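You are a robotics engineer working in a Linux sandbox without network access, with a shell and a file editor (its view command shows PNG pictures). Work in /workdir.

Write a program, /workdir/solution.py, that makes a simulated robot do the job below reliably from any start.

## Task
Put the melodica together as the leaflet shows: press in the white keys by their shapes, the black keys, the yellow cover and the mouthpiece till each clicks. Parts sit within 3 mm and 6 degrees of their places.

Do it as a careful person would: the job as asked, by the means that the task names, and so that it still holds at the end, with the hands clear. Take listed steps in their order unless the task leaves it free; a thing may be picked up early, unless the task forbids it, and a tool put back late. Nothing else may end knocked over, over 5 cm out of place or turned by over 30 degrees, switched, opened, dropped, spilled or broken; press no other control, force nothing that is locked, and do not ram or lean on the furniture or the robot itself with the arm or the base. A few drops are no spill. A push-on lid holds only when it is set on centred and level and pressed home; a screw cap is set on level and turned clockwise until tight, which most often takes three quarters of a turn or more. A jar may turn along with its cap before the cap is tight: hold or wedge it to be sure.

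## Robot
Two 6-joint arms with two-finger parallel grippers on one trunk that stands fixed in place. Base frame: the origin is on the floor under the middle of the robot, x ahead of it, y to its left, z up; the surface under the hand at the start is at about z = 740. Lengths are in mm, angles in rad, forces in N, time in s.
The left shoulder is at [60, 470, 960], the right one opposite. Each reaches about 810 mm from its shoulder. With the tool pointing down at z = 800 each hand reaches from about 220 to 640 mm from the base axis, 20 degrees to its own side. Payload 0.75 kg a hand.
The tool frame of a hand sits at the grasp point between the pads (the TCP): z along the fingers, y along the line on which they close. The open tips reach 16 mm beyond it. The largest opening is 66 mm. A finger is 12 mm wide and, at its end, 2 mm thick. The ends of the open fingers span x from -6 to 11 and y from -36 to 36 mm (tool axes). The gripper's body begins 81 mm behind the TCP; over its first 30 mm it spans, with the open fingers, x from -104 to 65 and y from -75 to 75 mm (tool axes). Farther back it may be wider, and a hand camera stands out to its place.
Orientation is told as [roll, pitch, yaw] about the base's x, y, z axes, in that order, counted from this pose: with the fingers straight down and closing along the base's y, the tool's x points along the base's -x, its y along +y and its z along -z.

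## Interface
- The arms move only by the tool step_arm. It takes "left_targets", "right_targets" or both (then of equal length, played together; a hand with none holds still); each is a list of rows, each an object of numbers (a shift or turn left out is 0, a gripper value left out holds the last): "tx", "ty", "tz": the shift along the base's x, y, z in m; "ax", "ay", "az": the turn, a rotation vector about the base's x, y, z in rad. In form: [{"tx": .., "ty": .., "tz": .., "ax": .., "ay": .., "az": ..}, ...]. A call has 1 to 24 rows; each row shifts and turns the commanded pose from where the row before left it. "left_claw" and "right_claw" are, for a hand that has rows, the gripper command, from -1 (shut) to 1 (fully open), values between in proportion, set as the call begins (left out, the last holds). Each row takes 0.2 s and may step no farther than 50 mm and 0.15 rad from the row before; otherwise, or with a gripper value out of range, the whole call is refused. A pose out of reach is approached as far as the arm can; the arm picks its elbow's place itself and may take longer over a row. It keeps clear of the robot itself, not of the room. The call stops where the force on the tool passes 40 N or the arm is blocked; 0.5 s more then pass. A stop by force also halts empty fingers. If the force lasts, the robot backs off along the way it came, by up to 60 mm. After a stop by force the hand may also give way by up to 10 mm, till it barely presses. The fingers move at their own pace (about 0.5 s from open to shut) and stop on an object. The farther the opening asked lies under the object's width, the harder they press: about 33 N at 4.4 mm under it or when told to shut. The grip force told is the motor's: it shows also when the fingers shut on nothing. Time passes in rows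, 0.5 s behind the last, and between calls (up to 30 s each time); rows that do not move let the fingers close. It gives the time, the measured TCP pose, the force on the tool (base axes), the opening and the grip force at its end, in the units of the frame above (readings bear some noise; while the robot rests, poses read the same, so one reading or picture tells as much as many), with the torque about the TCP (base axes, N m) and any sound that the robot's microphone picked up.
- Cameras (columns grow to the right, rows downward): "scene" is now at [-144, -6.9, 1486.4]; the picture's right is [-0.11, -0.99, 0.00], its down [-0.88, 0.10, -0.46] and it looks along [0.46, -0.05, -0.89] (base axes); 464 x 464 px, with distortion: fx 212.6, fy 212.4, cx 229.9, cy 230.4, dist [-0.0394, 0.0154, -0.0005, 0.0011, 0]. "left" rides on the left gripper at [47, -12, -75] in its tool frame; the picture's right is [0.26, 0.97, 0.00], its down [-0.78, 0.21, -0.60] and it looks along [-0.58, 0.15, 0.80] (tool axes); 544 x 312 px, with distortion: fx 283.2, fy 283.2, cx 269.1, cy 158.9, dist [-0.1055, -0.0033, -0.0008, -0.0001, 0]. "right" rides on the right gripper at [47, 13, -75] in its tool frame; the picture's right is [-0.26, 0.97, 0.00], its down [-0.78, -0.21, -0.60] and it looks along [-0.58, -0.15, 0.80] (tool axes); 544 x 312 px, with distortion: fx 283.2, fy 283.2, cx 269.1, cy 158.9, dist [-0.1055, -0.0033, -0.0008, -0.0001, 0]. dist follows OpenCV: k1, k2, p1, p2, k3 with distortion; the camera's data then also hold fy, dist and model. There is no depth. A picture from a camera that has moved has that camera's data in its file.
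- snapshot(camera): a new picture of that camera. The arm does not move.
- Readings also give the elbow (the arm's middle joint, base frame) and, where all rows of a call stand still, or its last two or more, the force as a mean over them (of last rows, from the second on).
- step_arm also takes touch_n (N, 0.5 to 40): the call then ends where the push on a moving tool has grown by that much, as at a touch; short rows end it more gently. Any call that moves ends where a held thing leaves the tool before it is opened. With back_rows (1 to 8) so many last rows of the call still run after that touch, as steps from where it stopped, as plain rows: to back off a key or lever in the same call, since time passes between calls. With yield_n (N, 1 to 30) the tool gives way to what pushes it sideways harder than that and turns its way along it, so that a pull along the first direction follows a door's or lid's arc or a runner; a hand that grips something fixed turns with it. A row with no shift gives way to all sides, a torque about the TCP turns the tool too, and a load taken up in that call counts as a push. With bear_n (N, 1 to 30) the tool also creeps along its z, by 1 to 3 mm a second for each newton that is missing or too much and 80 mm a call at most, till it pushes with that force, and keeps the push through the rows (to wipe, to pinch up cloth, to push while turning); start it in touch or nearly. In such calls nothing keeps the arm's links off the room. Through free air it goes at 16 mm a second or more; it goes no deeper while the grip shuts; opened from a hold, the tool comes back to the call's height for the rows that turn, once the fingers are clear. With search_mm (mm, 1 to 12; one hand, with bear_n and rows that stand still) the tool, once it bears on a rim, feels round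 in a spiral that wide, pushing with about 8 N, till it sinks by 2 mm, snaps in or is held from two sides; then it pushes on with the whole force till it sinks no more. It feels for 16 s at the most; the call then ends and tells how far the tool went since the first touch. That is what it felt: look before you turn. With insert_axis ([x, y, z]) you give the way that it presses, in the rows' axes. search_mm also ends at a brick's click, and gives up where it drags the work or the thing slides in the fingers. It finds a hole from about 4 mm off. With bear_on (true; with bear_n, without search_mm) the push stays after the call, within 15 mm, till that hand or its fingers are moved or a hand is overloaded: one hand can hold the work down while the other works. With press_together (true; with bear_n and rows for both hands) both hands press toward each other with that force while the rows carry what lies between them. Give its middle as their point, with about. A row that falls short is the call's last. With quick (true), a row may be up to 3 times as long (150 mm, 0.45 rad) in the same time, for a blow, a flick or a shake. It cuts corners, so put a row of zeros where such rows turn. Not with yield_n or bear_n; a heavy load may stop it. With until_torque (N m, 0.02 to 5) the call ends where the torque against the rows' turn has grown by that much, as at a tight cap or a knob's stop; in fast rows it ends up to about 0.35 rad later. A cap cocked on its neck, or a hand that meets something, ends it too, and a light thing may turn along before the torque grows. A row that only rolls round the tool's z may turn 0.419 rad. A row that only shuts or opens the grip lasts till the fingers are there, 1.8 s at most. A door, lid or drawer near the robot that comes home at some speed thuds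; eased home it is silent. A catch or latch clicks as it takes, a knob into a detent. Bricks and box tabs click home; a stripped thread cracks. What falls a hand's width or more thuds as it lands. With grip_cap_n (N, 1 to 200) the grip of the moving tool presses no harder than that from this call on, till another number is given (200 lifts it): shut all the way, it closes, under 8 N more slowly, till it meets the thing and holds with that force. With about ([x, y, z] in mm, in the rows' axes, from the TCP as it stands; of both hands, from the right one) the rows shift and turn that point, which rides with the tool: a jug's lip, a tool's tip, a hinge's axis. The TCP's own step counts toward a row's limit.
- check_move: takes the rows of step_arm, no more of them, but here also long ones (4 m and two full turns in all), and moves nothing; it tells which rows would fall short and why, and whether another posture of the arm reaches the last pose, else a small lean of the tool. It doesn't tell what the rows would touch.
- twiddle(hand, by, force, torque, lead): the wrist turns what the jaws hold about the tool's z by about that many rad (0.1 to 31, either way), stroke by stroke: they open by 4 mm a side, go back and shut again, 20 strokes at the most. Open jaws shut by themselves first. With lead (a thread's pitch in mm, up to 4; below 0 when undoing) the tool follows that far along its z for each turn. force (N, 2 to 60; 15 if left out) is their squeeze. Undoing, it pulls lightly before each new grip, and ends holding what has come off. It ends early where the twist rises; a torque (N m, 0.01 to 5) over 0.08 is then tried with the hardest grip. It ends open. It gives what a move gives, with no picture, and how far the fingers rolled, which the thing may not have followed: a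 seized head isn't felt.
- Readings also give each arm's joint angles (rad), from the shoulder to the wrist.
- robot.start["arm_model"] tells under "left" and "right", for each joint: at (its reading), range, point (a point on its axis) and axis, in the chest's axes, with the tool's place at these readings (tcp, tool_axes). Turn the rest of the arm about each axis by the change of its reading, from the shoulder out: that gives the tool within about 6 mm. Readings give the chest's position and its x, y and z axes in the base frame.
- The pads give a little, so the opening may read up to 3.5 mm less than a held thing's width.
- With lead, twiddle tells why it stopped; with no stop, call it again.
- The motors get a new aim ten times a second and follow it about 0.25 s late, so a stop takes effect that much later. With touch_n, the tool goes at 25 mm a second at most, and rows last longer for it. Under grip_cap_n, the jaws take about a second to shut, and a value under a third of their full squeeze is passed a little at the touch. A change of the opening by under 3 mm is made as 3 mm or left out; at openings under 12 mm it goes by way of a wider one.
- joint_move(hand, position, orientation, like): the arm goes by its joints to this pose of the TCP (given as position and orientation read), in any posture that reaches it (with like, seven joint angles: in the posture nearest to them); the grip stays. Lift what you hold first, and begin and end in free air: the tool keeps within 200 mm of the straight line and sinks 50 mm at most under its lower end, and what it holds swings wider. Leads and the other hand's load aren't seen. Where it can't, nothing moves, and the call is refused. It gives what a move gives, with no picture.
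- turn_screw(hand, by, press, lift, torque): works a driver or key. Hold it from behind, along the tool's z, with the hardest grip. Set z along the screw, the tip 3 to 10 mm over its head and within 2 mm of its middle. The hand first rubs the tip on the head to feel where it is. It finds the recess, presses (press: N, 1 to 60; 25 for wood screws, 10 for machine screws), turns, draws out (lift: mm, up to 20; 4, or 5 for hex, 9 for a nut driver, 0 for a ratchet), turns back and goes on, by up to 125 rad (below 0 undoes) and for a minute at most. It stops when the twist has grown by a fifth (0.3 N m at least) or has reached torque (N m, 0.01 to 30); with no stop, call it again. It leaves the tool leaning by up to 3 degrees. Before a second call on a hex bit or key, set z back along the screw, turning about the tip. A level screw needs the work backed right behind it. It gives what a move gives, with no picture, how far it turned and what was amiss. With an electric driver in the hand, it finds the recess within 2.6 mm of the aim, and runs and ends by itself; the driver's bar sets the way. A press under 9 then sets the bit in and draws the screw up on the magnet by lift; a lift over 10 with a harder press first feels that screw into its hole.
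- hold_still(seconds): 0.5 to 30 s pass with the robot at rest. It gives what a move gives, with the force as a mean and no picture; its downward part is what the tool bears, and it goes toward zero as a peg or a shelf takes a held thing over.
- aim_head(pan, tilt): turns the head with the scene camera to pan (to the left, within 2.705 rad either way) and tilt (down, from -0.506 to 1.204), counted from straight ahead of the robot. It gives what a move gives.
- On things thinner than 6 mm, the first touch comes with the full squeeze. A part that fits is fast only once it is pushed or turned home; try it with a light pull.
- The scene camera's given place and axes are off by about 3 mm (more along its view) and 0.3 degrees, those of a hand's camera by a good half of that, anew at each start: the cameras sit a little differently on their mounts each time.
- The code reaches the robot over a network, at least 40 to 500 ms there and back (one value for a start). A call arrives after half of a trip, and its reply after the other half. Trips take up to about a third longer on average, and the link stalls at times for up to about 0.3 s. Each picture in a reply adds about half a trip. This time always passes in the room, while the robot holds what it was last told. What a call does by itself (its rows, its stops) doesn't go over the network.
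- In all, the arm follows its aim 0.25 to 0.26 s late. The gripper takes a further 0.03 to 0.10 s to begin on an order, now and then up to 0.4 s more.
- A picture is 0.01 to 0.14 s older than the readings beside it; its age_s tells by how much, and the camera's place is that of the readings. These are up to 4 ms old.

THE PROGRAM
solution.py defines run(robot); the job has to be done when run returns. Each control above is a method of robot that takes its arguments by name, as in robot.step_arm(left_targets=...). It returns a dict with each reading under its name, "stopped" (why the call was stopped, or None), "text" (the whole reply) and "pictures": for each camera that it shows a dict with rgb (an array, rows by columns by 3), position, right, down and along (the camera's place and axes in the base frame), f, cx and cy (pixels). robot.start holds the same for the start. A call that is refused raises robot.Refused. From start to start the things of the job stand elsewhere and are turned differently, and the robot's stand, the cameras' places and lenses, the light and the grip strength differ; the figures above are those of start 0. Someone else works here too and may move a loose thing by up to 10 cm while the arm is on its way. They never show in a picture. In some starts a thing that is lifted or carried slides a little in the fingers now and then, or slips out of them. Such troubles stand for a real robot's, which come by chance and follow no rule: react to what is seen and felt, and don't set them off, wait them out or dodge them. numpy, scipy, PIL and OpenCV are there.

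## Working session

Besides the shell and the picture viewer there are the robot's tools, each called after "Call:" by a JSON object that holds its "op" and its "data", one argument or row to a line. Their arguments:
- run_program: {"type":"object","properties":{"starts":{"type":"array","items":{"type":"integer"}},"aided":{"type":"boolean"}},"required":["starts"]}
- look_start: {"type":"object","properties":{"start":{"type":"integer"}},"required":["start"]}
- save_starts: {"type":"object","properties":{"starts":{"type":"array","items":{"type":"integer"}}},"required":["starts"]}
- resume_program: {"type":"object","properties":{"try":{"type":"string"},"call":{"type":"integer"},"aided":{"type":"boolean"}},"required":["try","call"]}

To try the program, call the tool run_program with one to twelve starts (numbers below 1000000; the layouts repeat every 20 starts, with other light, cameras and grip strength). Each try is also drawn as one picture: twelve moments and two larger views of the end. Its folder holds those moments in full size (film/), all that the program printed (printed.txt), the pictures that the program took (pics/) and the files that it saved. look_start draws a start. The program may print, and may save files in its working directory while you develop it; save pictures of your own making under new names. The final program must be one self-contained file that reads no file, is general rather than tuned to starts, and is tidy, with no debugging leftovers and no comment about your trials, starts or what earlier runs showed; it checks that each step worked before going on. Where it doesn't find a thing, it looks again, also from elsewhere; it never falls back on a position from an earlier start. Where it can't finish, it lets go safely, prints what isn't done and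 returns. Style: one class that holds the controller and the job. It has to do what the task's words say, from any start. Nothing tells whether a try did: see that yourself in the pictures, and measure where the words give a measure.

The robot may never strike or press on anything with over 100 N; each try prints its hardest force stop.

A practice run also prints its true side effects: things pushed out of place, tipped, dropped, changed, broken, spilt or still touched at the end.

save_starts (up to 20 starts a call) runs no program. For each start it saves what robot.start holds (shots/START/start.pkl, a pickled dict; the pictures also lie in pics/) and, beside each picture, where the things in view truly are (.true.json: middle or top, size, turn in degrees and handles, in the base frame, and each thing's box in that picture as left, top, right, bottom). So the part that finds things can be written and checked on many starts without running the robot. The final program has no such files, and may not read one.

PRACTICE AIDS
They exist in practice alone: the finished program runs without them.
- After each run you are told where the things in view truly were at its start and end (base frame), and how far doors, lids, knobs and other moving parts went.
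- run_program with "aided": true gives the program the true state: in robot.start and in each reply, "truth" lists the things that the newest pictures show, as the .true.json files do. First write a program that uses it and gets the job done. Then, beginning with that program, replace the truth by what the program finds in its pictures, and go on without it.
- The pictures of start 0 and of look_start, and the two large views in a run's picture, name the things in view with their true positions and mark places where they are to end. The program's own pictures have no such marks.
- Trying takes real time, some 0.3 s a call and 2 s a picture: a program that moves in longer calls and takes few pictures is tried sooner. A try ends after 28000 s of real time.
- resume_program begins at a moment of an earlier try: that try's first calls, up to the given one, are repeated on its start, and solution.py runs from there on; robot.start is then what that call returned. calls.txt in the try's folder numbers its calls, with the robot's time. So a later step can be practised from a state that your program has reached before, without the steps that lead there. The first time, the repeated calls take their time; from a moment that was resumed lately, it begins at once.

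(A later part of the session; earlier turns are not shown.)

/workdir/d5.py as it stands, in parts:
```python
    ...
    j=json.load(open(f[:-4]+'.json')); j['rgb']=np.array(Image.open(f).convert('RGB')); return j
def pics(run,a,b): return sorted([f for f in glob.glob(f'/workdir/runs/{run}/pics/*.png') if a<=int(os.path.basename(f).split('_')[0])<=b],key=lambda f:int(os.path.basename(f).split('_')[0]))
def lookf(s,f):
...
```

```bash
cd /workdir && ls runs/041_start116 runs/041_start116/film && ls runs/041_start116/pics | tail -8 && python -c "
from PIL import Image;import glob
print(Image.open(sorted(glob.glob('runs/041_start116/film/*'))[-1]).size)" && tail -5 runs/041_start116/calls.txt | cut -c1-300
```

```text
runs/041_start116:
calls.txt
film
film.png
pics
printed.txt
solution.py

runs/041_start116/film:
00_0s.png
01_43s.png
02_110s.png
03_180s.png
04_285s.png
05_436s.png
06_666s.png
07_825s.png
08_1022s.png
09_1263s.png
10_1648s.png
11_1920s.png
989_left.json
989_left.png
992_left.json
992_left.png
995_left.json
995_left.png
998_left.json
998_left.png
(640, 400)
1342 1912.0 s step_arm
1343 1912.1 s snapshot
1344 1912.3 s snapshot
1345 1917.1 s step_arm
1346 1919.6 s step_arm
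```

```bash
cd /workdir && cat > endv.py <<'E'
# endv.py RUNPREFIX -> v/a.png : for each start, final film frame crop and the last two hand pictures
import sys,glob,re,cv2,numpy as np
rows=[]
for d in [x for p in sys.argv[1:] for x in sorted(glob.glob(f'/workdir/runs/{p}*'))]:
    f=cv2.imread(sorted(glob.glob(d+'/film/*'))[-1])
    c=cv2.resize(f[175:279,240:410],(510,312),interpolation=cv2.INTER_CUBIC)
    P=sorted(glob.glob(d+'/pics/*.png'),key=lambda p:int(re.search(r'/(\d+)_\w+\.png',p)[1]))
    P=[p for p in P if 'scene' not in p][-2:]
    r=np.hstack([c]+[cv2.imread(p) for p in P])
    cv2.putText(r,d.split('/')[-1],(5,20),0,.7,(0,0,255),2)
    rows.append(r)
im=np.vstack(rows)
cv2.imwrite('/workdir/v/a.png',cv2.resize(im,None,fx=.85,fy=.85,interpolation=cv2.INTER_AREA))
E
python endv.py 041
```

```text
(no output)
```

View /workdir/v/a.png

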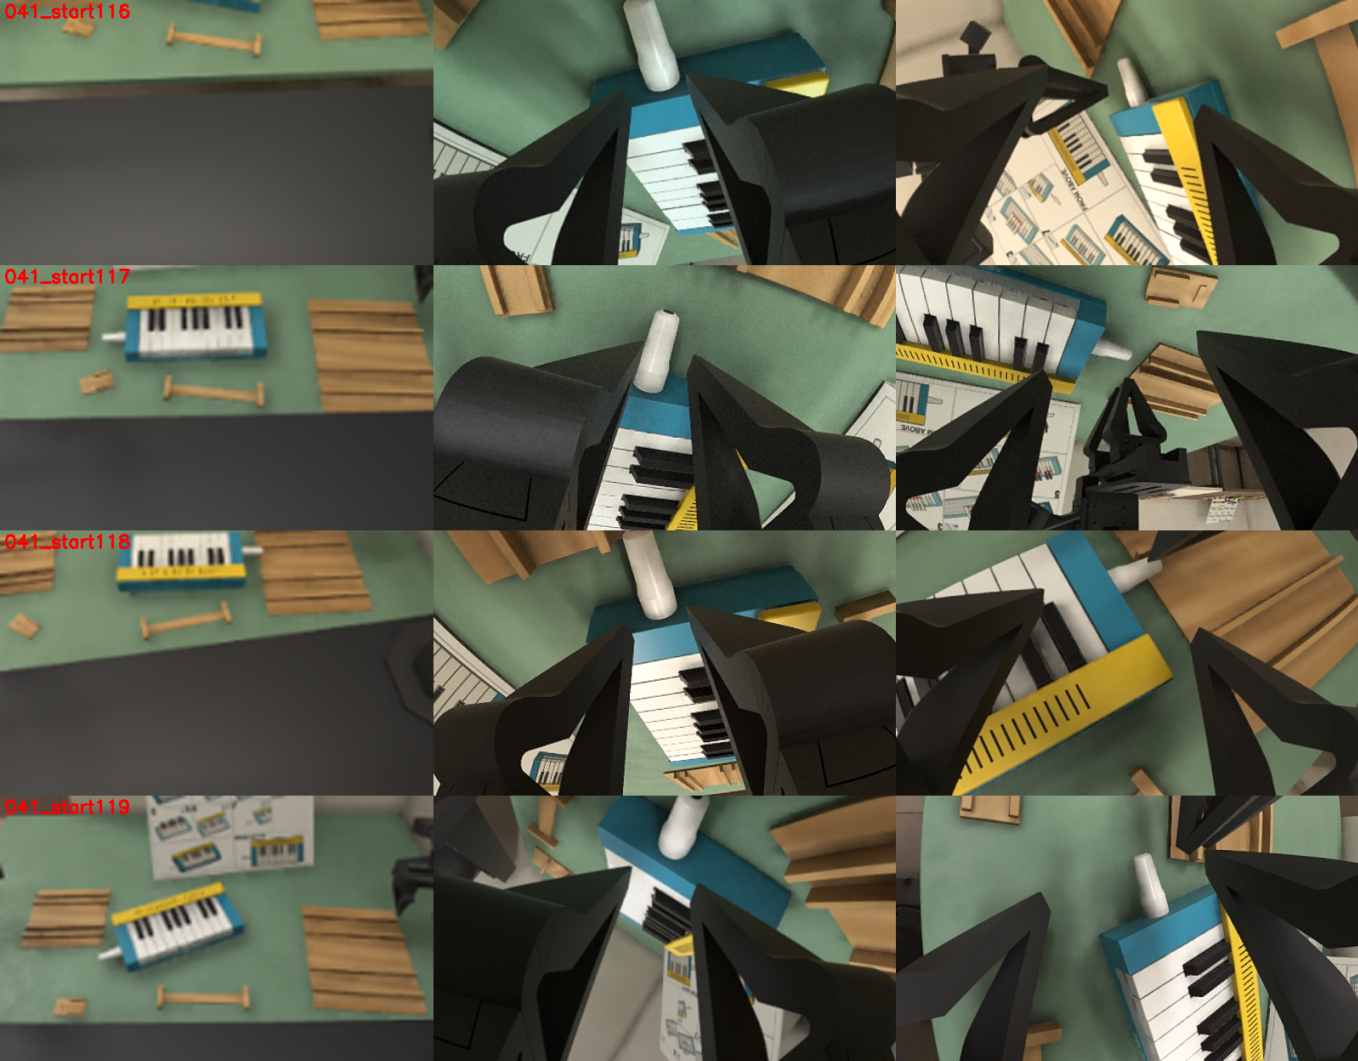

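```bash
cd /workdir && cat src/p5_controller.py
```

```text
# ---------------------------------------------------------------- the robot's own errors

# Shift and turn of the arm's foot, joint offsets, and the joints' give per N m.
ERROR_SPREAD = np.r_[5, 5, 0.7, np.array([0.4, 0.4, 0.1, 0.8, 0.7, 0.5, 2.5, 2.5, 2.5]) * DEG,
                     np.array([0.001, 0.03, 0.05, 0.2, 0.2, 0.001]) * DEG]
# Offset of the command, sag per N m, dead band, dead band per N m, and a local remainder.
DRIVE_MEAN = np.r_[np.zeros(6), np.array([0, -0.3, -4, 0, 0, 0, 2.5, 8, 6, 3.5, 3, 2.5, 0, 1.0, 0, 0, 0, 0]) / 1000,
                   np.zeros(6)]
DRIVE_SPREAD = np.r_[[4.0] * 3, [0.012] * 3,
                     np.array([0.01, 1, 3, 5, 5, 0.01, 1.5, 4, 3, 1, 1.5, 1, 0.01, 0.5, 0.5, 0.01, 0.01, 0.01]) / 1000,
                     [0.0015] * 6]
JITTER = np.r_[[0.5] * 3, [0.002] * 3]
# With the elbow straighter than this, the readings may be farther off than the error model tells.
TRUSTED_ELBOW = 0.8
# Pushing: the joints' stiffness in N mm per rad, the forces tried in turn, and one push's course.
JOINT_STIFFNESS = np.array([50, 265, 227, 78, 37, 10.4]) * 1000
FORCES = (7, 12, 17, 23, 29, 35, 42)
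PULSE, SHORT_PULSE = (0.2, 0.4, 0.6, 1, 1, 1, 0.5, 0.15, 0), (0.5, 1, 1, 1, 0.3, 0)


def true_tool(hand, errors, q):
    """Where the tool really is when the motors read q."""
    return untwist(errors[:6]) @ forward(hand, q + errors[6:12] + errors[12:] * weight_torque(q))[0]


def motor_angles(hand, errors, tool):
    """What the motors read when the tool really is at these poses."""
    q = backward(hand, inverse(untwist(errors[:6])) @ tool) - errors[6:12]
    return q - errors[12:] * weight_torque(q)


def step_between(a, b):
    """Shift and turn, in the base's axes, that lead from one pose to another."""
    return np.r_[b[:3, 3] - a[:3, 3], twist(b @ inverse(a))[3:]]


def jacobian(hand, q):
    tools = forward(hand, q + 1e-5 * np.vstack([np.zeros(6), np.eye(6)]))[0]
    return np.array([step_between(tools[0], tool) for tool in tools[1:]]).T / 1e-5


def drive_terms(q, way):
    """Rows that turn the drive model into each joint's lead of command over reading."""
    load = weight_torque(q)
    return np.hstack([np.diag(load), np.diag(way), np.diag(way * np.abs(load)), np.eye(6)])


def solve_least_squares(residual, start, spread, rounds=6):
    """Gauss-Newton with soft outlier weights, and a prior of the given spread about the start."""
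    x = np.zeros(len(start))
    for done in range(rounds):
        now = residual(start + x * spread)
        slopes = np.array([residual(start + (x + 1e-3 * axis) * spread) - now
                           for axis in np.eye(len(x))]).T / 1e-3
        weight = 1 / (1 + (now / 3) ** 2) if done > 1 else np.ones(len(now))
        x -= np.linalg.solve(slopes.T @ (slopes * weight[:, None]) + np.eye(len(x)),
                             slopes.T @ (weight * now) + x)
    return start + x * spread


REST = {hand: backward(hand, tool_pose((330, 400 * SIDE[hand], 940))) for hand in HANDS}


def effort_between(a, b):
    """About how far, in mm, some point of the arm moves from one posture to another."""
    return norm((a - b) * [520, 520, 400, 230, 230, 120], axis=-1)


class Assembler:
    """Drives both arms and puts the melodica together."""

    def __init__(self, robot):
        self.robot = robot
        self.reading = robot.start
        self.table = 740.0
        self.arms = {}
        for hand in HANDS:
            picture = robot.start["pictures"][hand]
            tool = self.read_tool(hand)
            mount = inverse(tool) @ camera_pose(picture)
            q = backward(hand, tool)
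            self.arms[hand] = Record(
                q=q, way=np.zeros(6), errors=np.zeros(len(ERROR_SPREAD)),
                command=forward(hand, q + drive_terms(q, np.zeros(6)) @ DRIVE_MEAN[6:])[0],
                drive=DRIVE_MEAN.copy(), drive_cover=np.diag(DRIVE_SPREAD ** 2),
                told_mount=mount, mount=mount, lens=lens_of(picture), size=picture["rgb"].shape, gain=np.ones(3),
                held=None, grip_force=FULL_GRIP, offers=None)
        self.clicks, self.attempts = 0, collections.Counter()
        self.body = self.home = self.mat = self.standing = None
        self.leaflet_solids = []
        self.body_astray, self.doubts = False, []
        self.racks, self.parts, self.seated, self.stands = [], [], [], {}
        self.fixtures = list(TRUNK)
        self.dice = np.random.default_rng(0)

    # ------------------------------------------------------------ readings

    def read_tool(self, hand):
        return tool_pose(self.reading[hand + "_position"], self.reading[hand + "_orientation"])

    def tool(self, hand):
        return true_tool(hand, self.arms[hand].errors, self.arms[hand].q)

    def joints_for(self, hand, tool):
        return motor_angles(hand, self.arms[hand].errors, tool)

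    def opening(self, hand):
        return self.reading[hand + "_width"]

    def look(self, hand):
        """A picture from a hand's camera, with the fingers masked and the camera's true pose."""
        arm = self.arms[hand]
        picture = self.robot.snapshot(camera=hand)["pictures"][hand]
        arm.q = backward(hand, camera_pose(picture) @ inverse(arm.told_mount))
        tool = self.tool(hand)
        view = view_of(picture, arm.gain, arm.lens, tool @ arm.mount,
                       [placed(one, tool) for one in finger_solids(self.opening(hand))]
                       + [placed(one, self.tool(OTHER[hand])) for one in hand_solids(OTHER[hand], self.opening(OTHER[hand]))])
        view.hand, view.tool, view.q, view.opening = hand, tool, arm.q, self.opening(hand)
        return view

    def blank_view(self, hand):
        """A view without a picture, to try out what a hand's camera would see past its open fingers."""
        arm = self.arms[hand]
        return view_of({"rgb": np.zeros(arm.size)}, 1, arm.lens, arm.mount, finger_solids(FULL_OPENING))

    def overview(self, picture=None):
        """A picture from the scene camera, with the robot masked."""
        picture = picture or self.robot.snapshot(camera="scene")["pictures"]["scene"]
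        return view_of(picture, balance([picture["rgb"]]), lens_of(picture), camera_pose(picture),
                       TRUNK + self.leaflet_solids + self.arm_obstacles("left") + self.arm_obstacles("right"))

    # ------------------------------------------------------------ driving

    def send(self, commands, **options):
        """Take the hands' commanded poses through these poses, one a row."""
        rows = {}
        for hand, poses in commands.items():
            steps = [step_between(a, b) for a, b in zip([self.arms[hand].command, *poses], poses)]
            rows[hand + "_targets"] = [
                dict(zip(("tx", "ty", "tz", "ax", "ay", "az"), map(float, step / [1e3, 1e3, 1e3, 1, 1, 1])))
                for step in steps]
        self.reading = self.robot.step_arm(**rows, **options)
        self.clicks += any(line.startswith("heard") and ("snap" in line or "click" in line)
                           for line in self.reading["text"].splitlines())
        for hand, poses in commands.items():
            self.arms[hand].command, self.arms[hand].q = poses[-1], backward(hand, self.read_tool(hand))
        upset = HANDS if self.reading["stopped"] else commands if "short by" in self.reading["text"] else ()
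        for hand in upset:
            self.forget_command(hand)
        if upset: self.note("UPSET", self.reading["stopped"])
        for hand, arm in self.arms.items():
            if arm.held and self.opening(hand) < 2.5:
                arm.held = None
                self.doubts.append(self.tool(hand)[:3, 3])
                raise Setback("the part slipped out of the fingers")
        return not upset

    def forget_command(self, hand):
        """The robot has moved the commanded pose by itself: start again from the reading."""
        arm = self.arms[hand]
        arm.way = np.zeros(6)
        arm.command = self.command_for(hand, arm.q, arm.way)
        arm.drive_cover[:6, :6] += np.diag(DRIVE_SPREAD[:6] ** 2)

    def command_for(self, hand, q, way):
        """The commanded pose that brings joints, moving this way, to rest at q."""
        return forward(hand, q + drive_terms(q, way) @ self.arms[hand].drive[6:])[0]

    def learn_drive(self, hand, way, travel, doubt):
        """Kalman update of sag and friction from the joints that have just slid to rest."""
        arm = self.arms[hand]
        keep = np.r_[np.ones(24), [np.exp(-travel / 0.3)] * 6]
        arm.drive *= keep
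        arm.drive_cover = arm.drive_cover * np.outer(keep, keep) + np.diag(DRIVE_SPREAD ** 2 * (1.0002 - keep ** 2))
        slid = np.abs(way) > 0.99
        rows = np.hstack([np.linalg.inv(jacobian(hand, arm.q)), drive_terms(arm.q, way)])[slid]
        jitter = rows[:, :6] * JITTER
        surprise = (backward(hand, arm.command) - arm.q)[slid] - rows @ arm.drive
        spread = rows @ arm.drive_cover @ rows.T + jitter @ jitter.T + np.eye(len(rows)) * (0.0012 * doubt) ** 2
        gain = arm.drive_cover @ rows.T @ np.linalg.inv(spread)
        limit = 3 * np.sqrt(np.diag(spread))
        arm.drive += gain @ np.clip(surprise, -limit, limit)
        arm.drive_cover -= gain @ rows @ arm.drive_cover
        arm.command = pose(arm.command[:3, 3] - arm.drive[:3],
                           pose(turn=-arm.drive[3:6])[:3, :3] @ arm.command[:3, :3])
        arm.drive[:6] = 0

    def follow(self, paths, rest=1, free=True, **options):
        """Move the joints through paths, one point a row, making up for sag and friction."""
        count = max(len(path) for path in paths.values()) + rest
        commands, starts, runs = {}, {}, {}
        for hand, path in paths.items():
            arm = self.arms[hand]
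            starts[hand], runs[hand], commands[hand] = arm.q, np.zeros(6), []
            for before, q in zip([arm.q, *path], path):
                runs[hand] = np.where(runs[hand] * (q - before) >= 0, runs[hand], 0) + q - before
                arm.way = np.clip(runs[hand] / 0.0015, -1, 1)
                commands[hand].append(self.command_for(hand, q, arm.way))
            commands[hand] += commands[hand][-1:] * (count - len(path))
        commands = self.within_row_limits(commands, 2.9 if options.get("quick") else 1.0)
        count = len(next(iter(commands.values())))
        for rows in np.array_split(np.arange(count), (count + 23) // 24):
            if not self.send({hand: [poses[i] for i in rows] for hand, poses in commands.items()}, **options):
                return False
        if free:
            for hand in paths:
                moved, way = self.arms[hand].q - starts[hand], self.arms[hand].way
                way = np.where((np.abs(way) < 0.99) & (np.abs(moved) > 0.003) & (np.abs(moved) < 0.02), np.sign(moved), way)
                self.learn_drive(hand, way, norm(moved), 4.0 if options.get("quick") else 1.0)
        return True

    def within_row_limits(self, commands, scale):
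        """The same commands, with rows that are too long cut up."""
        result = {hand: [self.arms[hand].command] for hand in commands}
        for poses in zip(*commands.values()):
            gaps = [apart(result[hand][-1], p) for hand, p in zip(commands, poses)]
            pieces = int(max(max(shift / 49, turn / 0.147) for shift, turn in gaps) / scale) + 1
            for hand, p in zip(commands, poses):
                last = result[hand][-1]
                result[hand] += [blend(last, p, (k + 1) / pieces) for k in range(pieces)]
        return {hand: poses[1:] for hand, poses in result.items()}

    def line(self, hand, goal, pace):
        """Joint path that takes the tool straight to a pose, pace mm a row."""
        start = self.tool(hand)
        shift, turn = apart(start, goal)
        count = int(max(shift, 300 * turn) / pace) + 1
        return self.joints_for(hand, np.array([blend(start, goal, (k + 1) / count) for k in range(count)]))

    def straight(self, hand, goal, pace=12.0, **options):
        return self.follow({hand: self.line(hand, goal, pace)}, **options)

    def timed(self, hand, corners, speed):
        """Rows along a polyline of joint angles, eased in and out."""
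        fine = np.vstack([corners[:1]] + [np.linspace(a, b, 21)[1:] for a, b in zip(corners, corners[1:])])
        tools = forward(hand, fine)[0]
        gaps = np.array([apart(a, b) for a, b in zip(tools, tools[1:])])
        effort = np.maximum((gaps / [45, 0.14]).max(1), np.abs(np.diff(fine, axis=0)).max(1) / 0.16)
        done = np.r_[0, np.cumsum(effort + 1e-9)] / speed
        count = int(done[-1]) + 3
        pace = np.minimum(np.minimum(np.arange(1, count + 1) / 2, np.arange(count, 0, -1) ** 2 / 7), 1)
        marks = np.cumsum(pace) / pace.sum() * done[-1]
        return np.array([np.interp(marks, done, column) for column in fine.T]).T

    def grip(self, hand, opening, rows=2, force=FULL_GRIP):
        options = {hand + "_claw": float(np.clip(2 * opening / FULL_OPENING - 1, -1, 1))}
        if force != self.arms[hand].grip_force:
            options["grip_cap_n"] = self.arms[hand].grip_force = force
        return self.send({hand: [self.arms[hand].command] * rows}, **options)

    # ------------------------------------------------------------ paths

    def true_joints(self, hand, q):
        return q + self.arms[hand].errors[6:12]

    def arm_obstacles(self, hand, q=None):
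        """An arm, with what it holds, as solids."""
        arm = self.arms[hand]
        q = arm.q if q is None else q
        solids = [placed(one, untwist(arm.errors[:6]))
                  for one in arm_solids(hand, self.true_joints(hand, q), self.opening(hand))]
        return solids + self.load_solids(hand, true_tool(hand, arm.errors, q))

    def load_solids(self, hand, tool):
        held = self.arms[hand].held
        return [placed(one, tool @ held.pose) for one in SHAPES[held.kind].solids] if held else []

    def clutter(self):
        """The layer over the table in which all the low things lie."""
        return [box((0, 1200), (-1000, 1000), (600, self.table + 46))]

    def arm_room(self, hand, q, solids, most=30.0, opening=None):
        """How near the arm and its load come to the solids, or the hand to its forearm."""
        arm = self.arms[hand]
        q = self.true_joints(hand, np.reshape(q, (-1, 6)))
        tools, elbows, wrists = forward(hand, q)
        points = np.vstack(hand_points(hand, round(self.opening(hand) if opening is None else opening, -1), False))
        if arm.held:
            points = np.vstack([points, carry(arm.held.pose, SHAPES[arm.held.kind].points[::8])])
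        forearms = np.tile(np.eye(4), (len(q), 1, 1))
        forearms[:, :3, 2], forearms[:, :3, 3] = unit(wrists - elbows), elbows
        axis = np.outer(np.linspace(0, FOREARM, 11), UP)
        wrist_bend = np.tile(np.eye(4), (len(q), 1, 1))
        wrist_bend[:, :3, :3] = rotations(1, q[:, 4]) @ rotations(2, q[:, 5])
        wrist_bend = pose((0, 0, FOREARM)) @ wrist_bend @ pose((0, 0, HAND_LENGTH))
        return np.minimum.reduce([
            room(untwist(arm.errors[:6]) @ tools, points, solids, most),
            room(forearms, axis, solids, most + FOREARM_RADIUS) - FOREARM_RADIUS,
            room(wrist_bend, points[norm(points[:, :2], axis=1) > 60], [FOREARM_SOLID], most) + 10])

    def route(self, hand, goal, margin=22.0):
        """A short polyline of joint angles that leads to the goal clear of everything."""
        start = self.arms[hand].q
        groups = [self.fixtures + self.arm_obstacles(OTHER[hand]), self.clutter()]
        ends = [self.arm_room(hand, [start, goal], solids) for solids in groups]
        known = {}

        def clear(i, j):
            if (i, j) not in known:
                q = np.linspace(nodes[i], nodes[j], int(effort_between(nodes[i], nodes[j]) / 14) + 3)
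                away = np.array([effort_between(q, start), effort_between(q, goal)]).T
                known[i, j] = all(
                    (self.arm_room(hand, q[part], solids) >= np.minimum((end - 2 + 0.1 * away[part]).min(1), margin)).all()
                    for part in (np.s_[2::5], np.s_[:]) for solids, end in zip(groups, ends))
            return known[i, j]

        nodes = np.array([start, goal])
        if clear(0, 1):
            return nodes
        tools = forward(hand, np.linspace(start, goal, 5))[0]
        for count in (0, 6, 12):
            shifts = self.dice.uniform((-120, -40, 0), (60, 200, 160), (count, 3)) * self.dice.random((count, 1)) \
                * [1, SIDE[hand], 1]
            shifts = np.vstack([np.outer((30, 70), UP), shifts])
            between = np.vstack([backward(hand, shifted(tools, shift)) for shift in shifts]
                                + [backward(hand, tools @ pose((0, 0, -60))), *np.linspace([start, goal], REST[hand], 5)[1:]])
            between = between[joint_room(between) > 0.02]
            between = between[self.arm_room(hand, between, groups[0] + groups[1]) > margin]
            nodes, known = np.vstack([start, goal, between]), {(0, 1): False}
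            lengths = effort_between(nodes[:, None], nodes[None]) + 40
            for _ in range(400):
                total, before = dijkstra(lengths, indices=0, return_predecessors=True)
                if np.isinf(total[1]):
                    break
                path = [1]
                while path[0]:
                    path.insert(0, before[path[0]])
                blocked = next((pair for pair in zip(path, path[1:]) if not clear(*pair)), None)
                if blocked is None:
                    return nodes[path]
                lengths[blocked] = 0
        return None

    def travel(self, hand, tool):
        """Take a hand to a pose through free air; the other hand, if empty, makes way for it."""
        goal, other = self.joints_for(hand, tool), OTHER[hand]
        if joint_room(goal) <= 0:
            raise Setback("the %s hand does not reach there" % hand)
        idle = not self.arms[other].held and effort_between(self.arms[other].q, REST[other]) > 20
        if idle and self.arm_room(hand, goal, self.arm_obstacles(other))[0] < 20:
            self.make_way(other, self.arm_obstacles(hand, goal))
        corners = self.route(hand, goal)
        if corners is None and idle:
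            self.drive(other, self.route(other, REST[other]))
            corners = self.route(hand, goal)
        self.drive(hand, corners)

    def drive(self, hand, corners):
        if corners is None:
            raise Setback("there is no way for the %s hand" % hand)
        if not self.follow({hand: self.timed(hand, corners, 1.1 if self.arms[hand].held else 1.6)}, quick=True):
            raise Setback("the %s hand was stopped on its way" % hand)

    def make_way(self, hand, solids):
        """Draw a hand back toward its resting place till it is well clear of the solids."""
        stops = np.linspace(self.arms[hand].q, REST[hand], 6)[1:]
        solids = solids + self.arm_obstacles(OTHER[hand])
        free = (self.arm_room(hand, stops, solids, 70) > 60) & (self.arm_room(hand, stops, self.fixtures + self.clutter()) > 22)
        self.drive(hand, self.route(hand, stops[free][0] if free.any() else REST[hand]))

    def park(self, hand):
        if effort_between(self.arms[hand].q, REST[hand]) > 20:
            self.travel(hand, true_tool(hand, self.arms[hand].errors, REST[hand]))

    def downward(self, count, lean):
        """So many random poses whose z points down, leaning by up to lean."""
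        heading, spin = self.dice.uniform(-np.pi, np.pi, (2, count))
        return leaning(heading, lean * np.sqrt(self.dice.random(count)), spin)

    def viewpoints(self, hand, targets, distances, lean, most=250, solids=()):
        """Free tool poses whose camera looks down on one of the targets, leaning by up to lean."""
        count = 12 * most
        cameras = self.downward(count, lean)
        cameras[:, :3, 3] = (self.dice.choice(np.reshape(targets, (-1, 3)), count)
                             - cameras[:, :3, :3] @ [0, -0.2, 1] * self.dice.uniform(*distances, (count, 1)))
        tools = cameras @ inverse(self.arms[hand].mount)
        q = self.joints_for(hand, tools)
        tools = tools[(joint_room(q) > 0.1) & (q[:, 2] > TRUSTED_ELBOW)][:most]
        solids = [*self.fixtures, *self.clutter(), *solids]
        return tools[self.arm_room(hand, self.joints_for(hand, tools), solids) > 22]

    def tour(self, hand, tools):
        """Pictures from those of the tool poses that can be reached, the nearest one first."""
        views, tools = [], list(tools)
        while tools:
            efforts = effort_between(self.joints_for(hand, np.array(tools)), self.arms[hand].q)
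            with contextlib.suppress(Setback):
                self.travel(hand, tools.pop(efforts.argmin()))
                views.append(self.look(hand))
        if not views:
            raise Setback("the %s camera cannot get there" % hand)
        return views

    # ------------------------------------------------------------ calibration

    def fit_mount(self, hand, views):
        """Where the camera sits on the hand, from the outline of its own fingers."""
        arm = self.arms[hand]
        fingers = inverse(arm.told_mount)
        prior = stiffness(2.5, 0.4)
        shapes = [shape_of(finger_blades(view.opening), 2.5, DARK) for view in views]
        for reach in (22, 16, 10, 6, 3, 2, 2):
            information, pull = prior.copy(), -prior @ twist(arm.told_mount @ fingers)
            for view, shape in zip(views, shapes):
                bare = Record(rgb=view.rgb, lens=arm.lens, pose=np.eye(4), clear=np.full_like(view.clear, 255))
                found = edge_equations(bare, shape, fingers, reach)
                trust = found.weight * (found.edges.points[:, 2] > -28) / len(views) * 8 \
                    / (1 + (found.offset / (0.4 * reach)) ** 2) ** 2
                information += found.rows.T @ (found.rows * trust[:, None])
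                pull += found.rows.T @ (trust * found.offset)
            fingers = fingers @ untwist(np.linalg.solve(information, pull))
        arm.mount = inverse(fingers)

    def fit_lens(self, hand, matches):
        """Focal length and centre of a hand's camera, from its pictures of the holes."""
        arm = self.arms[hand]

        def residual(change):
            lens = arm.lens + np.r_[change[0], change, np.zeros(4)]
            gaps = []
            for match in matches:
                match.relative, match.information = fit_points(lens, match.relative, match.points, match.pixels)
                gaps.append((project(lens, carry(match.relative, match.points)) - match.pixels).ravel())
            return np.concatenate(gaps) / 0.2

        change = solve_least_squares(residual, np.zeros(3), np.full(3, 1.5), 3)
        residual(change)
        arm.lens = arm.lens + np.r_[change[0], change, np.zeros(4)]

    def fit_arms(self, matches):
        """Both arms' errors and the body's pose, from how the cameras saw the hole plate."""
        size = len(ERROR_SPREAD)
        whiten = {hand: [np.linalg.cholesky(np.linalg.inv(
            0.04 * np.linalg.inv(match.information) + np.linalg.inv(stiffness(0.2, 0.05)))).T
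            for match in matches[hand]] for hand in HANDS}

        def residual(x):
            body, gaps = flat_pose(*x[-4:]), []
            for k, hand in enumerate(HANDS):
                errors, nudge = np.split(x[k * (size + 6):(k + 1) * (size + 6)], [size])
                cameras = true_tool(hand, errors, np.array([match.q for match in matches[hand]])) \
                    @ untwist(nudge) @ self.arms[hand].mount
                gaps += [w @ twist(inverse(camera @ match.relative) @ body)
                         for w, camera, match in zip(whiten[hand], cameras, matches[hand])]
            return np.concatenate(gaps)

        spread = np.r_[np.tile(np.r_[ERROR_SPREAD, [0.4] * 3, [0.15 * DEG] * 3], 2), 10, 10, 0.5, 0.1]
        start = np.r_[np.zeros(len(spread) - 4), self.body[:3, 3], yaw_of(self.body)]
        x = solve_least_squares(residual, start, spread)
        self.note("arms", norm(residual(x).reshape(-1, 6), axis=1), np.abs((x - start) / spread)[:-4].max())
        if (norm(residual(x).reshape(-1, 6), axis=1) > 9).sum() > 1 or np.abs((x - start) / spread)[:-4].max() > 4.5:
            raise Setback("the pictures of the body do not agree")
        for k, hand in enumerate(HANDS):
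            arm = self.arms[hand]
            arm.errors, nudge = np.split(x[k * (size + 6):(k + 1) * (size + 6)], [size])
            arm.mount = untwist(nudge) @ arm.mount
        self.body = self.home = flat_pose(*x[-4:])
        self.table = x[-2]

    def calibrate(self):
        """Show the hole plate to each hand's camera from all round, and fit cameras and arms to it.

        The hands take two turns each, so that it shows if the body is moved meanwhile.
        """
        self.survey()
        views = {hand: [] for hand in HANDS}
        for (count, opening), hand in itertools.product(((8, FULL_OPENING), (2, 25)), HANDS):
            self.grip(hand, FULL_OPENING, 1)
            tools = self.viewpoints(hand, carry(self.body, PLATE_Z * UP), (170, 330), 0.75)
            views[hand] += self.tour(hand, tools[far_apart(self.joints_for(hand, tools) * [3, 2, 1.5, 1, 1, 0.6], count)])
            if opening < FULL_OPENING:
                self.grip(hand, opening, 3)
                views[hand].append(self.look(hand))
            self.park(hand)
        spots = {hand: [dark_spots(view) for view in views[hand]] for hand in HANDS}
        options = []
        for body in (self.body, self.body @ pose(turn=np.pi * UP)):
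            matches = {hand: [match for match in map(functools.partial(match_holes, body=body, slack=60),
                                                     views[hand], spots[hand]) if match] for hand in HANDS}
            options.append((min(map(len, matches.values())), body, matches))
        count, body, matches = max(options, key=lambda option: option[0])
        self.note("holes", [o[0] for o in options], [[len(m.pixels) for m in ms] for ms in matches.values()])
        if count < 6:
            raise Setback("the body's holes were not made out")
        self.body = body
        for hand in HANDS:
            self.fit_lens(hand, matches[hand])
            self.fit_mount(hand, views[hand] + 2 * views[hand][-1:])
            self.arms[hand].gain *= balance([view.rgb for view in views[hand]])
        self.fit_arms(matches)
```

```bash
cd /workdir && cat src/p9_fitting.py
```

```text
    # ------------------------------------------------------------ watching the body

    def work(self):
        """The body with the parts that are in it, as one shape."""
        return assembled(len(self.seated))

    def body_prior(self, shift, turn):
        return dict(prior=stiffness((shift, shift, 0.2), (0.06, 0.06, turn)),
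                    mean=flat_pose(*self.body[:2, 3], self.table, yaw_of(self.body)))

    def lookalikes(self):
        """The solids against which the next part does not show: the black keys that are in, if it is one."""
        return [placed(SHAPES["black"].solids[1], self.body @ part.pose) for part in self.seated
                if part.kind == "black" and len(self.seated) < len(KEY_SEATS)]

    def watch(self, hands):
        """Pictures from the hands. The first that shows the body tells where it is; the others are set right by it."""
        views, holder = [self.look(hand) for hand in hands], self.holder()
        screens = self.load_solids(holder, self.tool(holder)) if holder else []
        fit = max((fit_edges(views, self.work(), self.body, reaches=reaches, screens=screens, **self.body_prior(4, 2))
                   for reaches in ((14, 9, 5, 3), (4, 3))), key=lambda fit: fit.share)
        for xs, ys in (([0], (-14, -7, 7, 14)), (PITCH * np.array([-1, -0.5, 0.5, 1]), [0]), ([0], (-7, 7))):
            if fit.share < 0.72:
                others = [fit_edges(views, self.work(), start, reaches=(9, 5, 3), screens=screens, **self.body_prior(10, 2))
                          for start in fit.pose @ flat_poses(xs, ys, 0, [0])]
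                fit = max([fit] + [other for other in others if other.share > fit.share + 0.05], key=lambda one: one.share)
        self.note("body", fit.share, twist(inverse(self.body) @ fit.pose) * U)
        self.body = fit.pose
        fits = [(view, fit_edges([view], self.work(), self.body, reaches=(4, 3, 2), screens=screens,
                                 **self.body_prior(0.4, 0.1))) for view in views]
        self.note("bodies", [(f.share, f.count) for _, f in fits], twist(inverse(fits[0][1].pose) @ fits[-1][1].pose) * U)
        for view, fit in fits:
            view.clear *= bool(fit.share > 0.3 or fit.count < 200)
        fits = [(view, fit) for view, fit in fits if fit.share > 0.4 and fit.count > 30]
        if not fits:
            self.body_astray = True
            raise Setback("the body is not where it was")
        self.body = fits[0][1].pose
        for view, fit in fits:
            view.pose = self.body @ inverse(fit.pose) @ view.pose
        return [without(view, self.lookalikes()) for view in views]

    def post_watch(self, hand, kind, p, postures, elsewhere=False):
        """Take a hand to where its camera adds most to the other's view of a part, and is out of its way."""
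        other, arm, probe = OTHER[hand], self.arms[hand], self.blank_view(hand)
        if self.opening(hand) < 50:
            self.grip(hand, FULL_OPENING, 1)
        solids = sum((self.arm_obstacles(other, q) for q in postures), [])
        centre = carry(p, CENTRES[kind])
        for count, farthest in ((300, 240), (1500, 340)):
            tools = self.viewpoints(hand, ring(centre, 2, 25), (120, farthest), 1.15, count, solids)[:100]
            if elsewhere:
                tools = tools[norm(((tools - self.tool(hand)) @ arm.mount)[:, :3, 3], axis=1) > 60]
            if len(tools) > 25:
                break
        if not len(tools):
            raise Setback("the %s camera cannot get at the seat" % hand)
        first = true_tool(other, self.arms[other].errors, postures[-1])
        screens = [placed(one, first) for one in hand_solids(other, 14)] + self.ground()[1:5]
        ray = unit((inverse(p) @ first @ self.arms[other].mount)[:3, 3] - CENTRES[kind])
        merits = []
        for tool in tools:
            probe.pose = tool @ arm.mount
            slope = visible_edges(without(probe, self.lookalikes()), shaded(kind), p, screens).slope
            ends, depth = np.minimum(np.abs([slope[:, LENGTHWISE[kind]], slope @ ray]), 2).sum(1) + 1e-3
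            merits.append(1 / (1 / ends + 2 / depth) / (3000 + effort_between(self.joints_for(hand, tool), arm.q)))
        self.travel(hand, tools[np.argmax(merits)])

    def find_body_again(self):
        """Look for a body that has been moved, first from above and then from near by."""
        for hand in HANDS:
            self.park(hand)
        rough = find_body(self.overview(), self.mat)
        rough = rough @ flat_pose(0, 0, self.table - rough[2, 3], np.pi * (rough[:2, 0] @ self.body[:2, 0] < 0))
        views = self.views_round(OTHER[self.holder() or "left"], carry(rough, BODY_Z * UP), 3)
        fit = max((fit_edges(views, self.work(), start, stiffness((10, 10, 0.2), (0.06, 0.06, 4)), (12, 8, 5, 3, 2))
                   for start in [self.body, *rough @ flat_poses((-10, 0, 10), (-12, 0, 12, 24), 0, [0])]),
                  key=lambda fit: fit.share)
        self.note("again", fit.share, twist(inverse(self.body) @ fit.pose) * U, twist(inverse(rough) @ fit.pose) * U)
        if fit.share < 0.35:
            raise Setback("the body was not made out")
        if apart(fit.pose, self.body)[0] > 25:
            self.home = fit.pose @ inverse(self.body) @ self.home
        self.body, self.body_astray = fit.pose, False

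    def best_place(self, kind):
        """Where the body should stand for the next part: near its own place, in easy reach, and with room round it."""
        steps = np.arange(-30, 31, 6)
        places = np.concatenate([[self.body], self.home @ flat_poses(steps, steps, 0, [0])])
        off = norm(places[:, :2, 3] - self.home[:2, 3], axis=1)
        solids = self.obstacles()[1 + len(self.work_solids()):]
        stretch = np.maximum(places[:, 0, 3] - 455, 0) * (kind != "mouthpiece")
        cost = (off / 12) ** 2 + stretch / 2.5 - room(places, BODY.points, solids, 14) / 3
        cost[1:] += 20 * (off[1:] > 31)
        cost[0] += 20 * (off[0] > 38) + (apart(self.body, self.home)[1] / (6 * DEG)) ** 2 - 5
        if kind == "mouthpiece":
            way = np.vstack([ring(carry(SOCKET, (-out, 0, 0)), 0, 10) for out in range(0, 73, 4)])
            cost += np.minimum(barrier(room(places, way, solids, 15) - 1.5, 5), 8) * 3
        return places[cost.argmin()]

    def slide_body(self, place):
        """Slide the body to a place by a part that is in it near its middle, if one can be held."""
        options = []
        for seated, hand in itertools.product(self.seated[::-1], HANDS):
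            if abs(seated.pose[0, 3]) < 35 and apart(place, self.body)[0] > 0.1:
                holds = self.picks(hand, Record(kind=seated.kind, pose=self.body @ seated.pose))
                holds.pose = seated.pose @ holds.pose
                holds = charged(holds, strain(self.joints_for(hand, place @ holds.pose))
                                + norm(spread_out(holds.pose, [TIP])[:, 0, :2], axis=1) / 30 - holds.width / 10)
                options += [(hand, hold) for hold in each(varied(holds, 1))]
        if options:
            hand, hold = min(options, key=lambda option: option[1].cost)
            self.grip(hand, hold.opening, 1)
            self.travel(hand, self.above(hand, self.body @ hold.pose @ pose(-25 * UP)))
            self.settle(hand, self.body @ hold.pose @ pose(-15 * UP))
            self.settle(hand, self.body @ hold.pose, 2)
            self.grip(hand, 0, 4)
            grasp = inverse(self.body) @ self.tool(hand)
            for _ in range(2):
                self.straight(hand, place @ grasp, 4, free=False)
            self.note("slide", hand, twist(inverse(self.body) @ place) * U, twist(inverse(self.body) @ self.tool(hand) @ inverse(grasp)) * U, self.opening(hand), hold.width)
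            self.body, self.body_astray = place, True
            self.let_go(hand, hold.opening)
            self.find_body_again()

    # ------------------------------------------------------------ setting parts in

    def push(self, ways, forces, far=20.0):
        """Push with each hand its way, harder each time, till a click is heard or a hand has gone so far.

        A single hand also gives up once it slides off sideways or meets the force limit. Against
        each other the arms are so soft that a hard push has to be short, or they count as blocked.
        """
        starts, clicks = {hand: self.tool(hand) for hand in ways}, self.clicks
        for force in forces:
            commands, quick = {}, len(ways) > 1 and force > FORCES[1]
            for hand, way in ways.items():
                gone = (self.tool(hand) - starts[hand])[:3, 3] @ way
                q, ahead = (self.joints_for(hand, shifted(starts[hand], (gone + more) * way)) for more in (0, 2))
                lead = force * way @ jacobian(hand, q)[:3] / JOINT_STIFFNESS
                sliding = np.clip((ahead - q) / 0.001, -1, 1)
                commands[hand] = [self.command_for(hand, q + share * (lead + ahead - q), min(3 * share, 1) * sliding)
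                                  for share in (SHORT_PULSE if quick else PULSE)]
            self.send(self.within_row_limits(commands, 2.9 if quick else 1), quick=quick)
            self.note("push", force, self.clicks - clicks, *[(self.tool(h) - starts[h])[:3, 3] @ self.body[:3, :3] for h in ways], self.reading["stopped"])
            moves = {hand: (self.tool(hand) - starts[hand])[:3, 3] for hand in ways}
            astray = self.reading["stopped"] or any(norm(np.cross(moves[hand], way)) > 5 for hand, way in ways.items())
            if self.clicks > clicks or max(map(norm, moves.values())) > far or astray and len(ways) == 1:
                break

    def brace(self, hand):
        """Set a hand's open fingers against the body's far end, in line with the socket."""
        tools = []
        for tilt, turn, height in itertools.product(np.arange(-10, 41, 10) * DEG, (0, np.pi), (22, 27)):
            tool = pose((0, SOCKET[1, 3], height), rotations(1, tilt) @ FINGERS_DOWN @ rotations(2, turn)) @ pose(-TIP)
            tips = carry(tool, hand_points(hand, 40, True)[0])
            tools.append(shifted(tool, (BODY.corners[:, 0].max() - tips[tips[:, 2] < BODY_Z, 0].min(), 0, 0)))
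        clear = self.body @ shifted(np.array(tools), (7, 0, 0))
        cost = (self.stance_costs(hand, clear, 40, self.obstacles()) + clear[:, 2, 3] / 5 + 8 * clear[:, 2, 2]
                - 2 * clear[:, :3, 0] @ self.body[:3, 0])
        if np.isinf(cost.min()):
            raise Setback("the body's far end is out of reach")
        self.grip(hand, 40, 1)
        self.travel(hand, self.above(hand, clear[cost.argmin()]))
        self.settle(hand, clear[cost.argmin()], 2)
        self.straight(hand, self.body @ shifted(tools[cost.argmin()], (0.5, 0, 0)), 3, free=False)

    def ways_in(self, hand, kind):
        """Which way a hand pushes a part home, and the other hand the body if it would slide."""
        way = self.body[:3, :3] @ INWARD[kind]
        return {hand: way, OTHER[hand]: -way} if kind == "mouthpiece" else {hand: way}

    def insert(self, hand, seat):
        """Line the held part up with its seat, start it there and let go."""
        held, other = self.arms[hand].held, OTHER[hand]
        kind, mouth = held.kind, MOUTH[held.kind]
        seat = seat @ SYMMETRY[kind][self.setting_costs(hand, kind, seat, self.hold_of(hand)).argmin()]

        def goal(out):
            return self.body @ shifted(seat, -out * INWARD[kind]) @ inverse(held.pose)

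        def offsets():
            return misfit(kind, inverse(self.body @ seat) @ self.tool(hand) @ held.pose)

        def post(elsewhere):
            self.post_watch(other, kind, goal(mouth + 5) @ held.pose,
                            self.joints_for(hand, np.array([hover, goal(0)])), elsewhere)

        def measure(moves):
            views = self.watch((hand, other))
            while not self.track_held(hand, views, self.ground()[1:]) and moves:
                if len(views) > 1 + moves:
                    raise Setback("the part was not made out in the fingers")
                post(True)
                views = [view for view in views if view.hand == other] + self.watch((hand, other))
            self.note("  off", offsets().outs, offsets().beside, twist(inverse(self.body @ seat) @ self.tool(hand) @ held.pose) * U)
            return offsets()

        def at_mouth(off):
            return off.out < mouth + 1.7 and off.beside < 1.3 or off.out < mouth - 0.2 and off.beside < 2.5

        def started(off):
            landed = room(self.tool(hand), hand_points(hand, round(held.width), True)[0], self.work_solids(), 2)[0] < 1
            return (self.clicks > clicks or off.out < STARTED + 0.3 and off.beside < 2
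                    or landed and off.out < mouth + 0.2 and off.beside < 1
                    or off.outs.min() < STARTED - 2 and off.out < mouth + 1.3 and off.beside < 1.4)

        hover, clicks = self.above(hand, goal(mouth + 8)), self.clicks
        self.travel(hand, hover)
        post(False)
        measure(2)
        if np.isinf(self.setting_costs(hand, kind, seat, self.hold_of(hand), STARTED + 1.2).min()):
            raise Setback("the part has shifted in the fingers")
        self.settle(hand, goal(mouth + 8), 3)
        measure(2)
        if kind == "mouthpiece":
            self.brace(other)
        before, aim, pushes = np.inf, np.inf, 0
        for _ in range(24):
            off = measure(0) if aim < mouth + 2 else offsets()
            if at_mouth(off) and not started(off):
                pushes += 1
                self.push(self.ways_in(hand, kind), FORCES[:min(1 + pushes, 3)], max(off.out - 5, 0))
                off = measure(0)
            if started(off) or pushes == 4:
                break
            onward = off.beside < 1.1 and off.out < before - 1.5
            aim, before = (max(off.out - 5.5, mouth - 1.5), off.out) if onward else (mouth + 5.5, np.inf)
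            self.note("  line", off.out, off.beside, aim)
            self.straight(hand, goal(aim), 6, free=aim > mouth + 3.5)
        if not started(off):
            self.straight(hand, goal(mouth + 8), 6, free=False)
            raise Setback("the part did not find its seat")
        self.standing = clicks
        if self.clicks == clicks and np.ptp(off.outs) < 3:
            free = np.isfinite(crowding(hand, goal(0)[None], held.width, self.obstacles(), np.zeros(1))[0])
            if free or off.out > STARTED - 1:
                self.push(self.ways_in(hand, kind), FORCES[1:2 + free * (2 if kind == "mouthpiece" else 1)])
        self.let_go(hand, held.width + 6)

    def inspect(self, hand, kind, seat):
        """How a part stands in or on its seat; None if it is not there. After a click it is most likely home."""
        views, loose = self.watch((hand, OTHER[hand])), np.abs(INWARD[kind]) > 0

        def best(starts, prior):
            fits = [fit_edges(views, shaded(kind), self.body @ start, prior, reaches, self.ground()[1:])
                    for start in starts for reaches in ((5, 3, 2), (2, 2))]
            for fit in fits:
                vars(fit).update(vars(misfit(kind, inverse(self.body @ seat) @ fit.pose)))
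                fit.merit = fit.share + 0.15 * (abs(fit.out) < 1.8 and self.clicks > self.standing)
            return max(fits, key=lambda fit: fit.merit)

        fit = best([shifted(seat, -out * INWARD[kind]) for out in (0, 3, 6, 9)],
                   stiffness(np.where(loose, 4, 0.3), np.where(np.arange(3) == LENGTHWISE[kind], 0.3, 1)))
        if fit.merit < 0.72 and kind in PEGS:
            astray = best([foot @ pose(turn=roll * np.eye(3)[LENGTHWISE[kind]]) @ pose(PEG_LENGTH * UP)
                           for foot in seat @ flat_poses((-2, 2), (-6, -2, 2), 0, [0]) for roll in (-0.3, 0, 0.3)], stiffness(2, 3))
            fit = astray if astray.share > max(fit.merit + 0.08, 0.6) else fit
        self.note("inspect", fit.share, fit.count, fit.out, fit.beside, twist(inverse(self.body @ seat) @ fit.pose) * U, pic=(views, [(SHAPES[kind], fit.pose)]))
        return fit if fit.merit > 0.58 else None

    def press(self, kind, seat, outs, forces):
        """Press a standing part home with closed fingertips, a slanting cover at its high end; tells which hand did it."""
        spot = PRESS_SPOTS[kind] + outs.max() * UP
        if kind == "cover" and np.ptp(outs) > 2:
            spot[0] = 0.7 * PEGS[kind][outs.argmax()][0]
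        spot = carry(self.body @ seat, spot)
        turns = corners_of(np.arange(8) * np.pi / 4, (0, 0.2, 0.4), np.arange(12) * np.pi / 6)
        tools = shifted(leaning(*turns.T), spot + 6 * UP) @ pose(-TIP)
        costs = {hand: self.stance_costs(hand, tools, 0, self.obstacles()) + 30 * tools[:, 2, 2]
                 + effort_between(self.joints_for(hand, tools), self.arms[hand].q) / 300 for hand in HANDS}
        hand = min(HANDS, key=lambda hand: costs[hand].min())
        if np.isinf(costs[hand].min()):
            raise Setback("the seat is out of reach")
        tool, clicks = tools[costs[hand].argmin()], self.clicks
        self.grip(hand, 0, 1)
        self.travel(hand, self.above(hand, shifted(tool, 12 * UP)))
        self.settle(hand, tool, 1.5)
        self.straight(hand, shifted(tool, -8 * UP), 4, free=False)
        if self.clicks == clicks:
            self.push({hand: -UP}, forces)
        self.straight(hand, shifted(tool, 30 * UP), free=False)
        self.grip(hand, 40)
        return hand

    def press_mouthpiece(self, seat, out):
        """Take the started mouthpiece anew, near the socket, and push it home against the other hand."""
        part = Record(kind="mouthpiece", pose=self.body @ shifted(seat, -out * INWARD["mouthpiece"]))
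        hand = "left" if self.body[1, 0] < 0 else "right"
        holds = self.picks(hand, Record(kind=part.kind, pose=self.body @ shifted(seat, 2 * INWARD[part.kind])))
        if not len(holds.cost):
            raise Setback("the mouthpiece is out of reach")
        self.brace(OTHER[hand])
        lever = -spread_out(holds.pose, [TIP])[:, 0, 0]
        self.take(hand, part, some(holds, (holds.cost + lever / 5).argmin()), self.ground()[1:])
        self.push(self.ways_in(hand, part.kind), FORCES)
        self.let_go(hand, self.arms[hand].held.width + 8)
        return hand

    def mount(self, kind, seat):
        """Put one part in, or go on with it."""
        self.attempts[len(self.seated)] += 1
        if self.holder() and self.attempts[len(self.seated)] % 2:
            self.put_down(self.holder())
        if self.body_astray:
            self.find_body_again()
        if self.standing is None and not self.holder():
            self.clear_doubts(kind)
            started = [part for part in self.parts if part.kind == kind and self.in_seat(part, seat)]
            self.forget(started)
            self.standing = self.clicks if started else None
        if self.standing is None:
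            if not self.holder() and not any(map(self.on_body, self.parts)):
                self.slide_body(self.best_place(kind))
            hand = self.fetch(kind, seat)
            self.insert(hand, seat)
        else:
            hand = self.face(kind, seat)
        self.drive_home(hand, kind, seat)

    def drive_home(self, hand, kind, seat):
        """Press a started part till it is heard and seen to be home; one that has missed its holes counts as loose."""
        for presses in range(3):
            if kind == "mouthpiece" or presses:
                self.rise(OTHER[hand])
                self.post_watch(OTHER[hand], kind, self.body @ seat, [self.arms[hand].q])
            off = self.inspect(hand, kind, seat)
            if not off:
                self.find_body_again()
                off = self.inspect(self.face(kind, seat), kind, seat)
            if not off:
                self.standing = None
                self.doubts.append((self.body @ seat)[:3, 3])
                raise Setback("the part did not stay in its seat")
            clicked, on_rim = self.clicks > self.standing, off.out > MOUTH[kind] - 0.8
            heard, seen = clicked and off.out < 2.5 + 0.75 * presses, presses == 2 and off.out < 1.5 and off.share > 0.65
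            if (heard or seen) and not off.missed:
                self.standing = None
                self.seated.append(Record(kind=kind, pose=seat))
                return
            if (off.missed or on_rim and presses) and (presses == 2 or not clicked):
                self.standing = None
                self.parts.append(Record(**vars(off), kind=kind, failures=0))
                raise Setback("the part has missed its seat")
            if presses < 2 and kind == "mouthpiece":
                hand = self.press_mouthpiece(seat, off.out)
            elif presses < 2:
                hand = self.press(kind, seat, off.outs, FORCES[1:3 if clicked or on_rim else 4 + presses])
        raise Setback("the part did not go home")

    def in_seat(self, part, seat):
        """Whether a part that was found as a loose one is in fact started in the seat."""
        offs = [misfit(part.kind, p) for p in inverse(self.body @ seat) @ part.pose @ SYMMETRY[part.kind]]
        return any(off.out < STARTED and off.beside < 3 for off in offs)

    def face(self, kind, seat):
        """Point both cameras at a seat; tells the nearer hand."""
        centre = carry(self.body @ seat, CENTRES[kind])
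        hand = "left" if centre[1] > 0 else "right"
        tools = self.viewpoints(hand, centre, (140, 220), 0.6, 40, [])
        if not len(tools):
            raise Setback("the %s camera cannot get at the seat" % hand)
        self.travel(hand, tools[0])
        self.post_watch(OTHER[hand], kind, self.body @ seat, [self.arms[hand].q])
        return hand

    # ------------------------------------------------------------ the job

    def persist(self, tries, step, *arguments):
        """Do a step, starting anew after each setback; tells the last setback if it never worked."""
        for _ in range(tries):
            try:
                for hand in HANDS:
                    self.rise(hand)
                step(*arguments)
                return None
            except (Setback, self.robot.Refused) as setback:
                trouble = str(setback)
                self.note("SETBACK", trouble)
        return trouble

    def assemble(self):
        """The whole job, in the leaflet's order."""
        trouble = self.persist(4, self.calibrate) or self.persist(3, self.take_stock)
        for kind, seat in JOB:
            trouble = trouble or self.persist(10, self.mount, kind, seat)
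        self.finish(trouble)

    def finish(self, trouble):
        """Free the hands, take them clear and tell what is not done."""
        if self.holder():
            self.persist(3, self.put_down, self.holder())
        if not trouble and apart(self.body, self.home)[0] > 40:
            self.persist(1, self.slide_body, self.best_place("mouthpiece"))
        for hand in HANDS:
            self.persist(3, self.park, hand)
        if trouble:
            left = collections.Counter(NAMES[kind] for kind, _ in JOB[len(self.seated):])
            print("Stopped: %s. Not in place: %s." % (trouble, ", ".join("%d x %s" % (n, name) for name, n in left.items())))
        else:
            print("All parts are in place.")


def run(robot):
    Assembler(robot).assemble()
```

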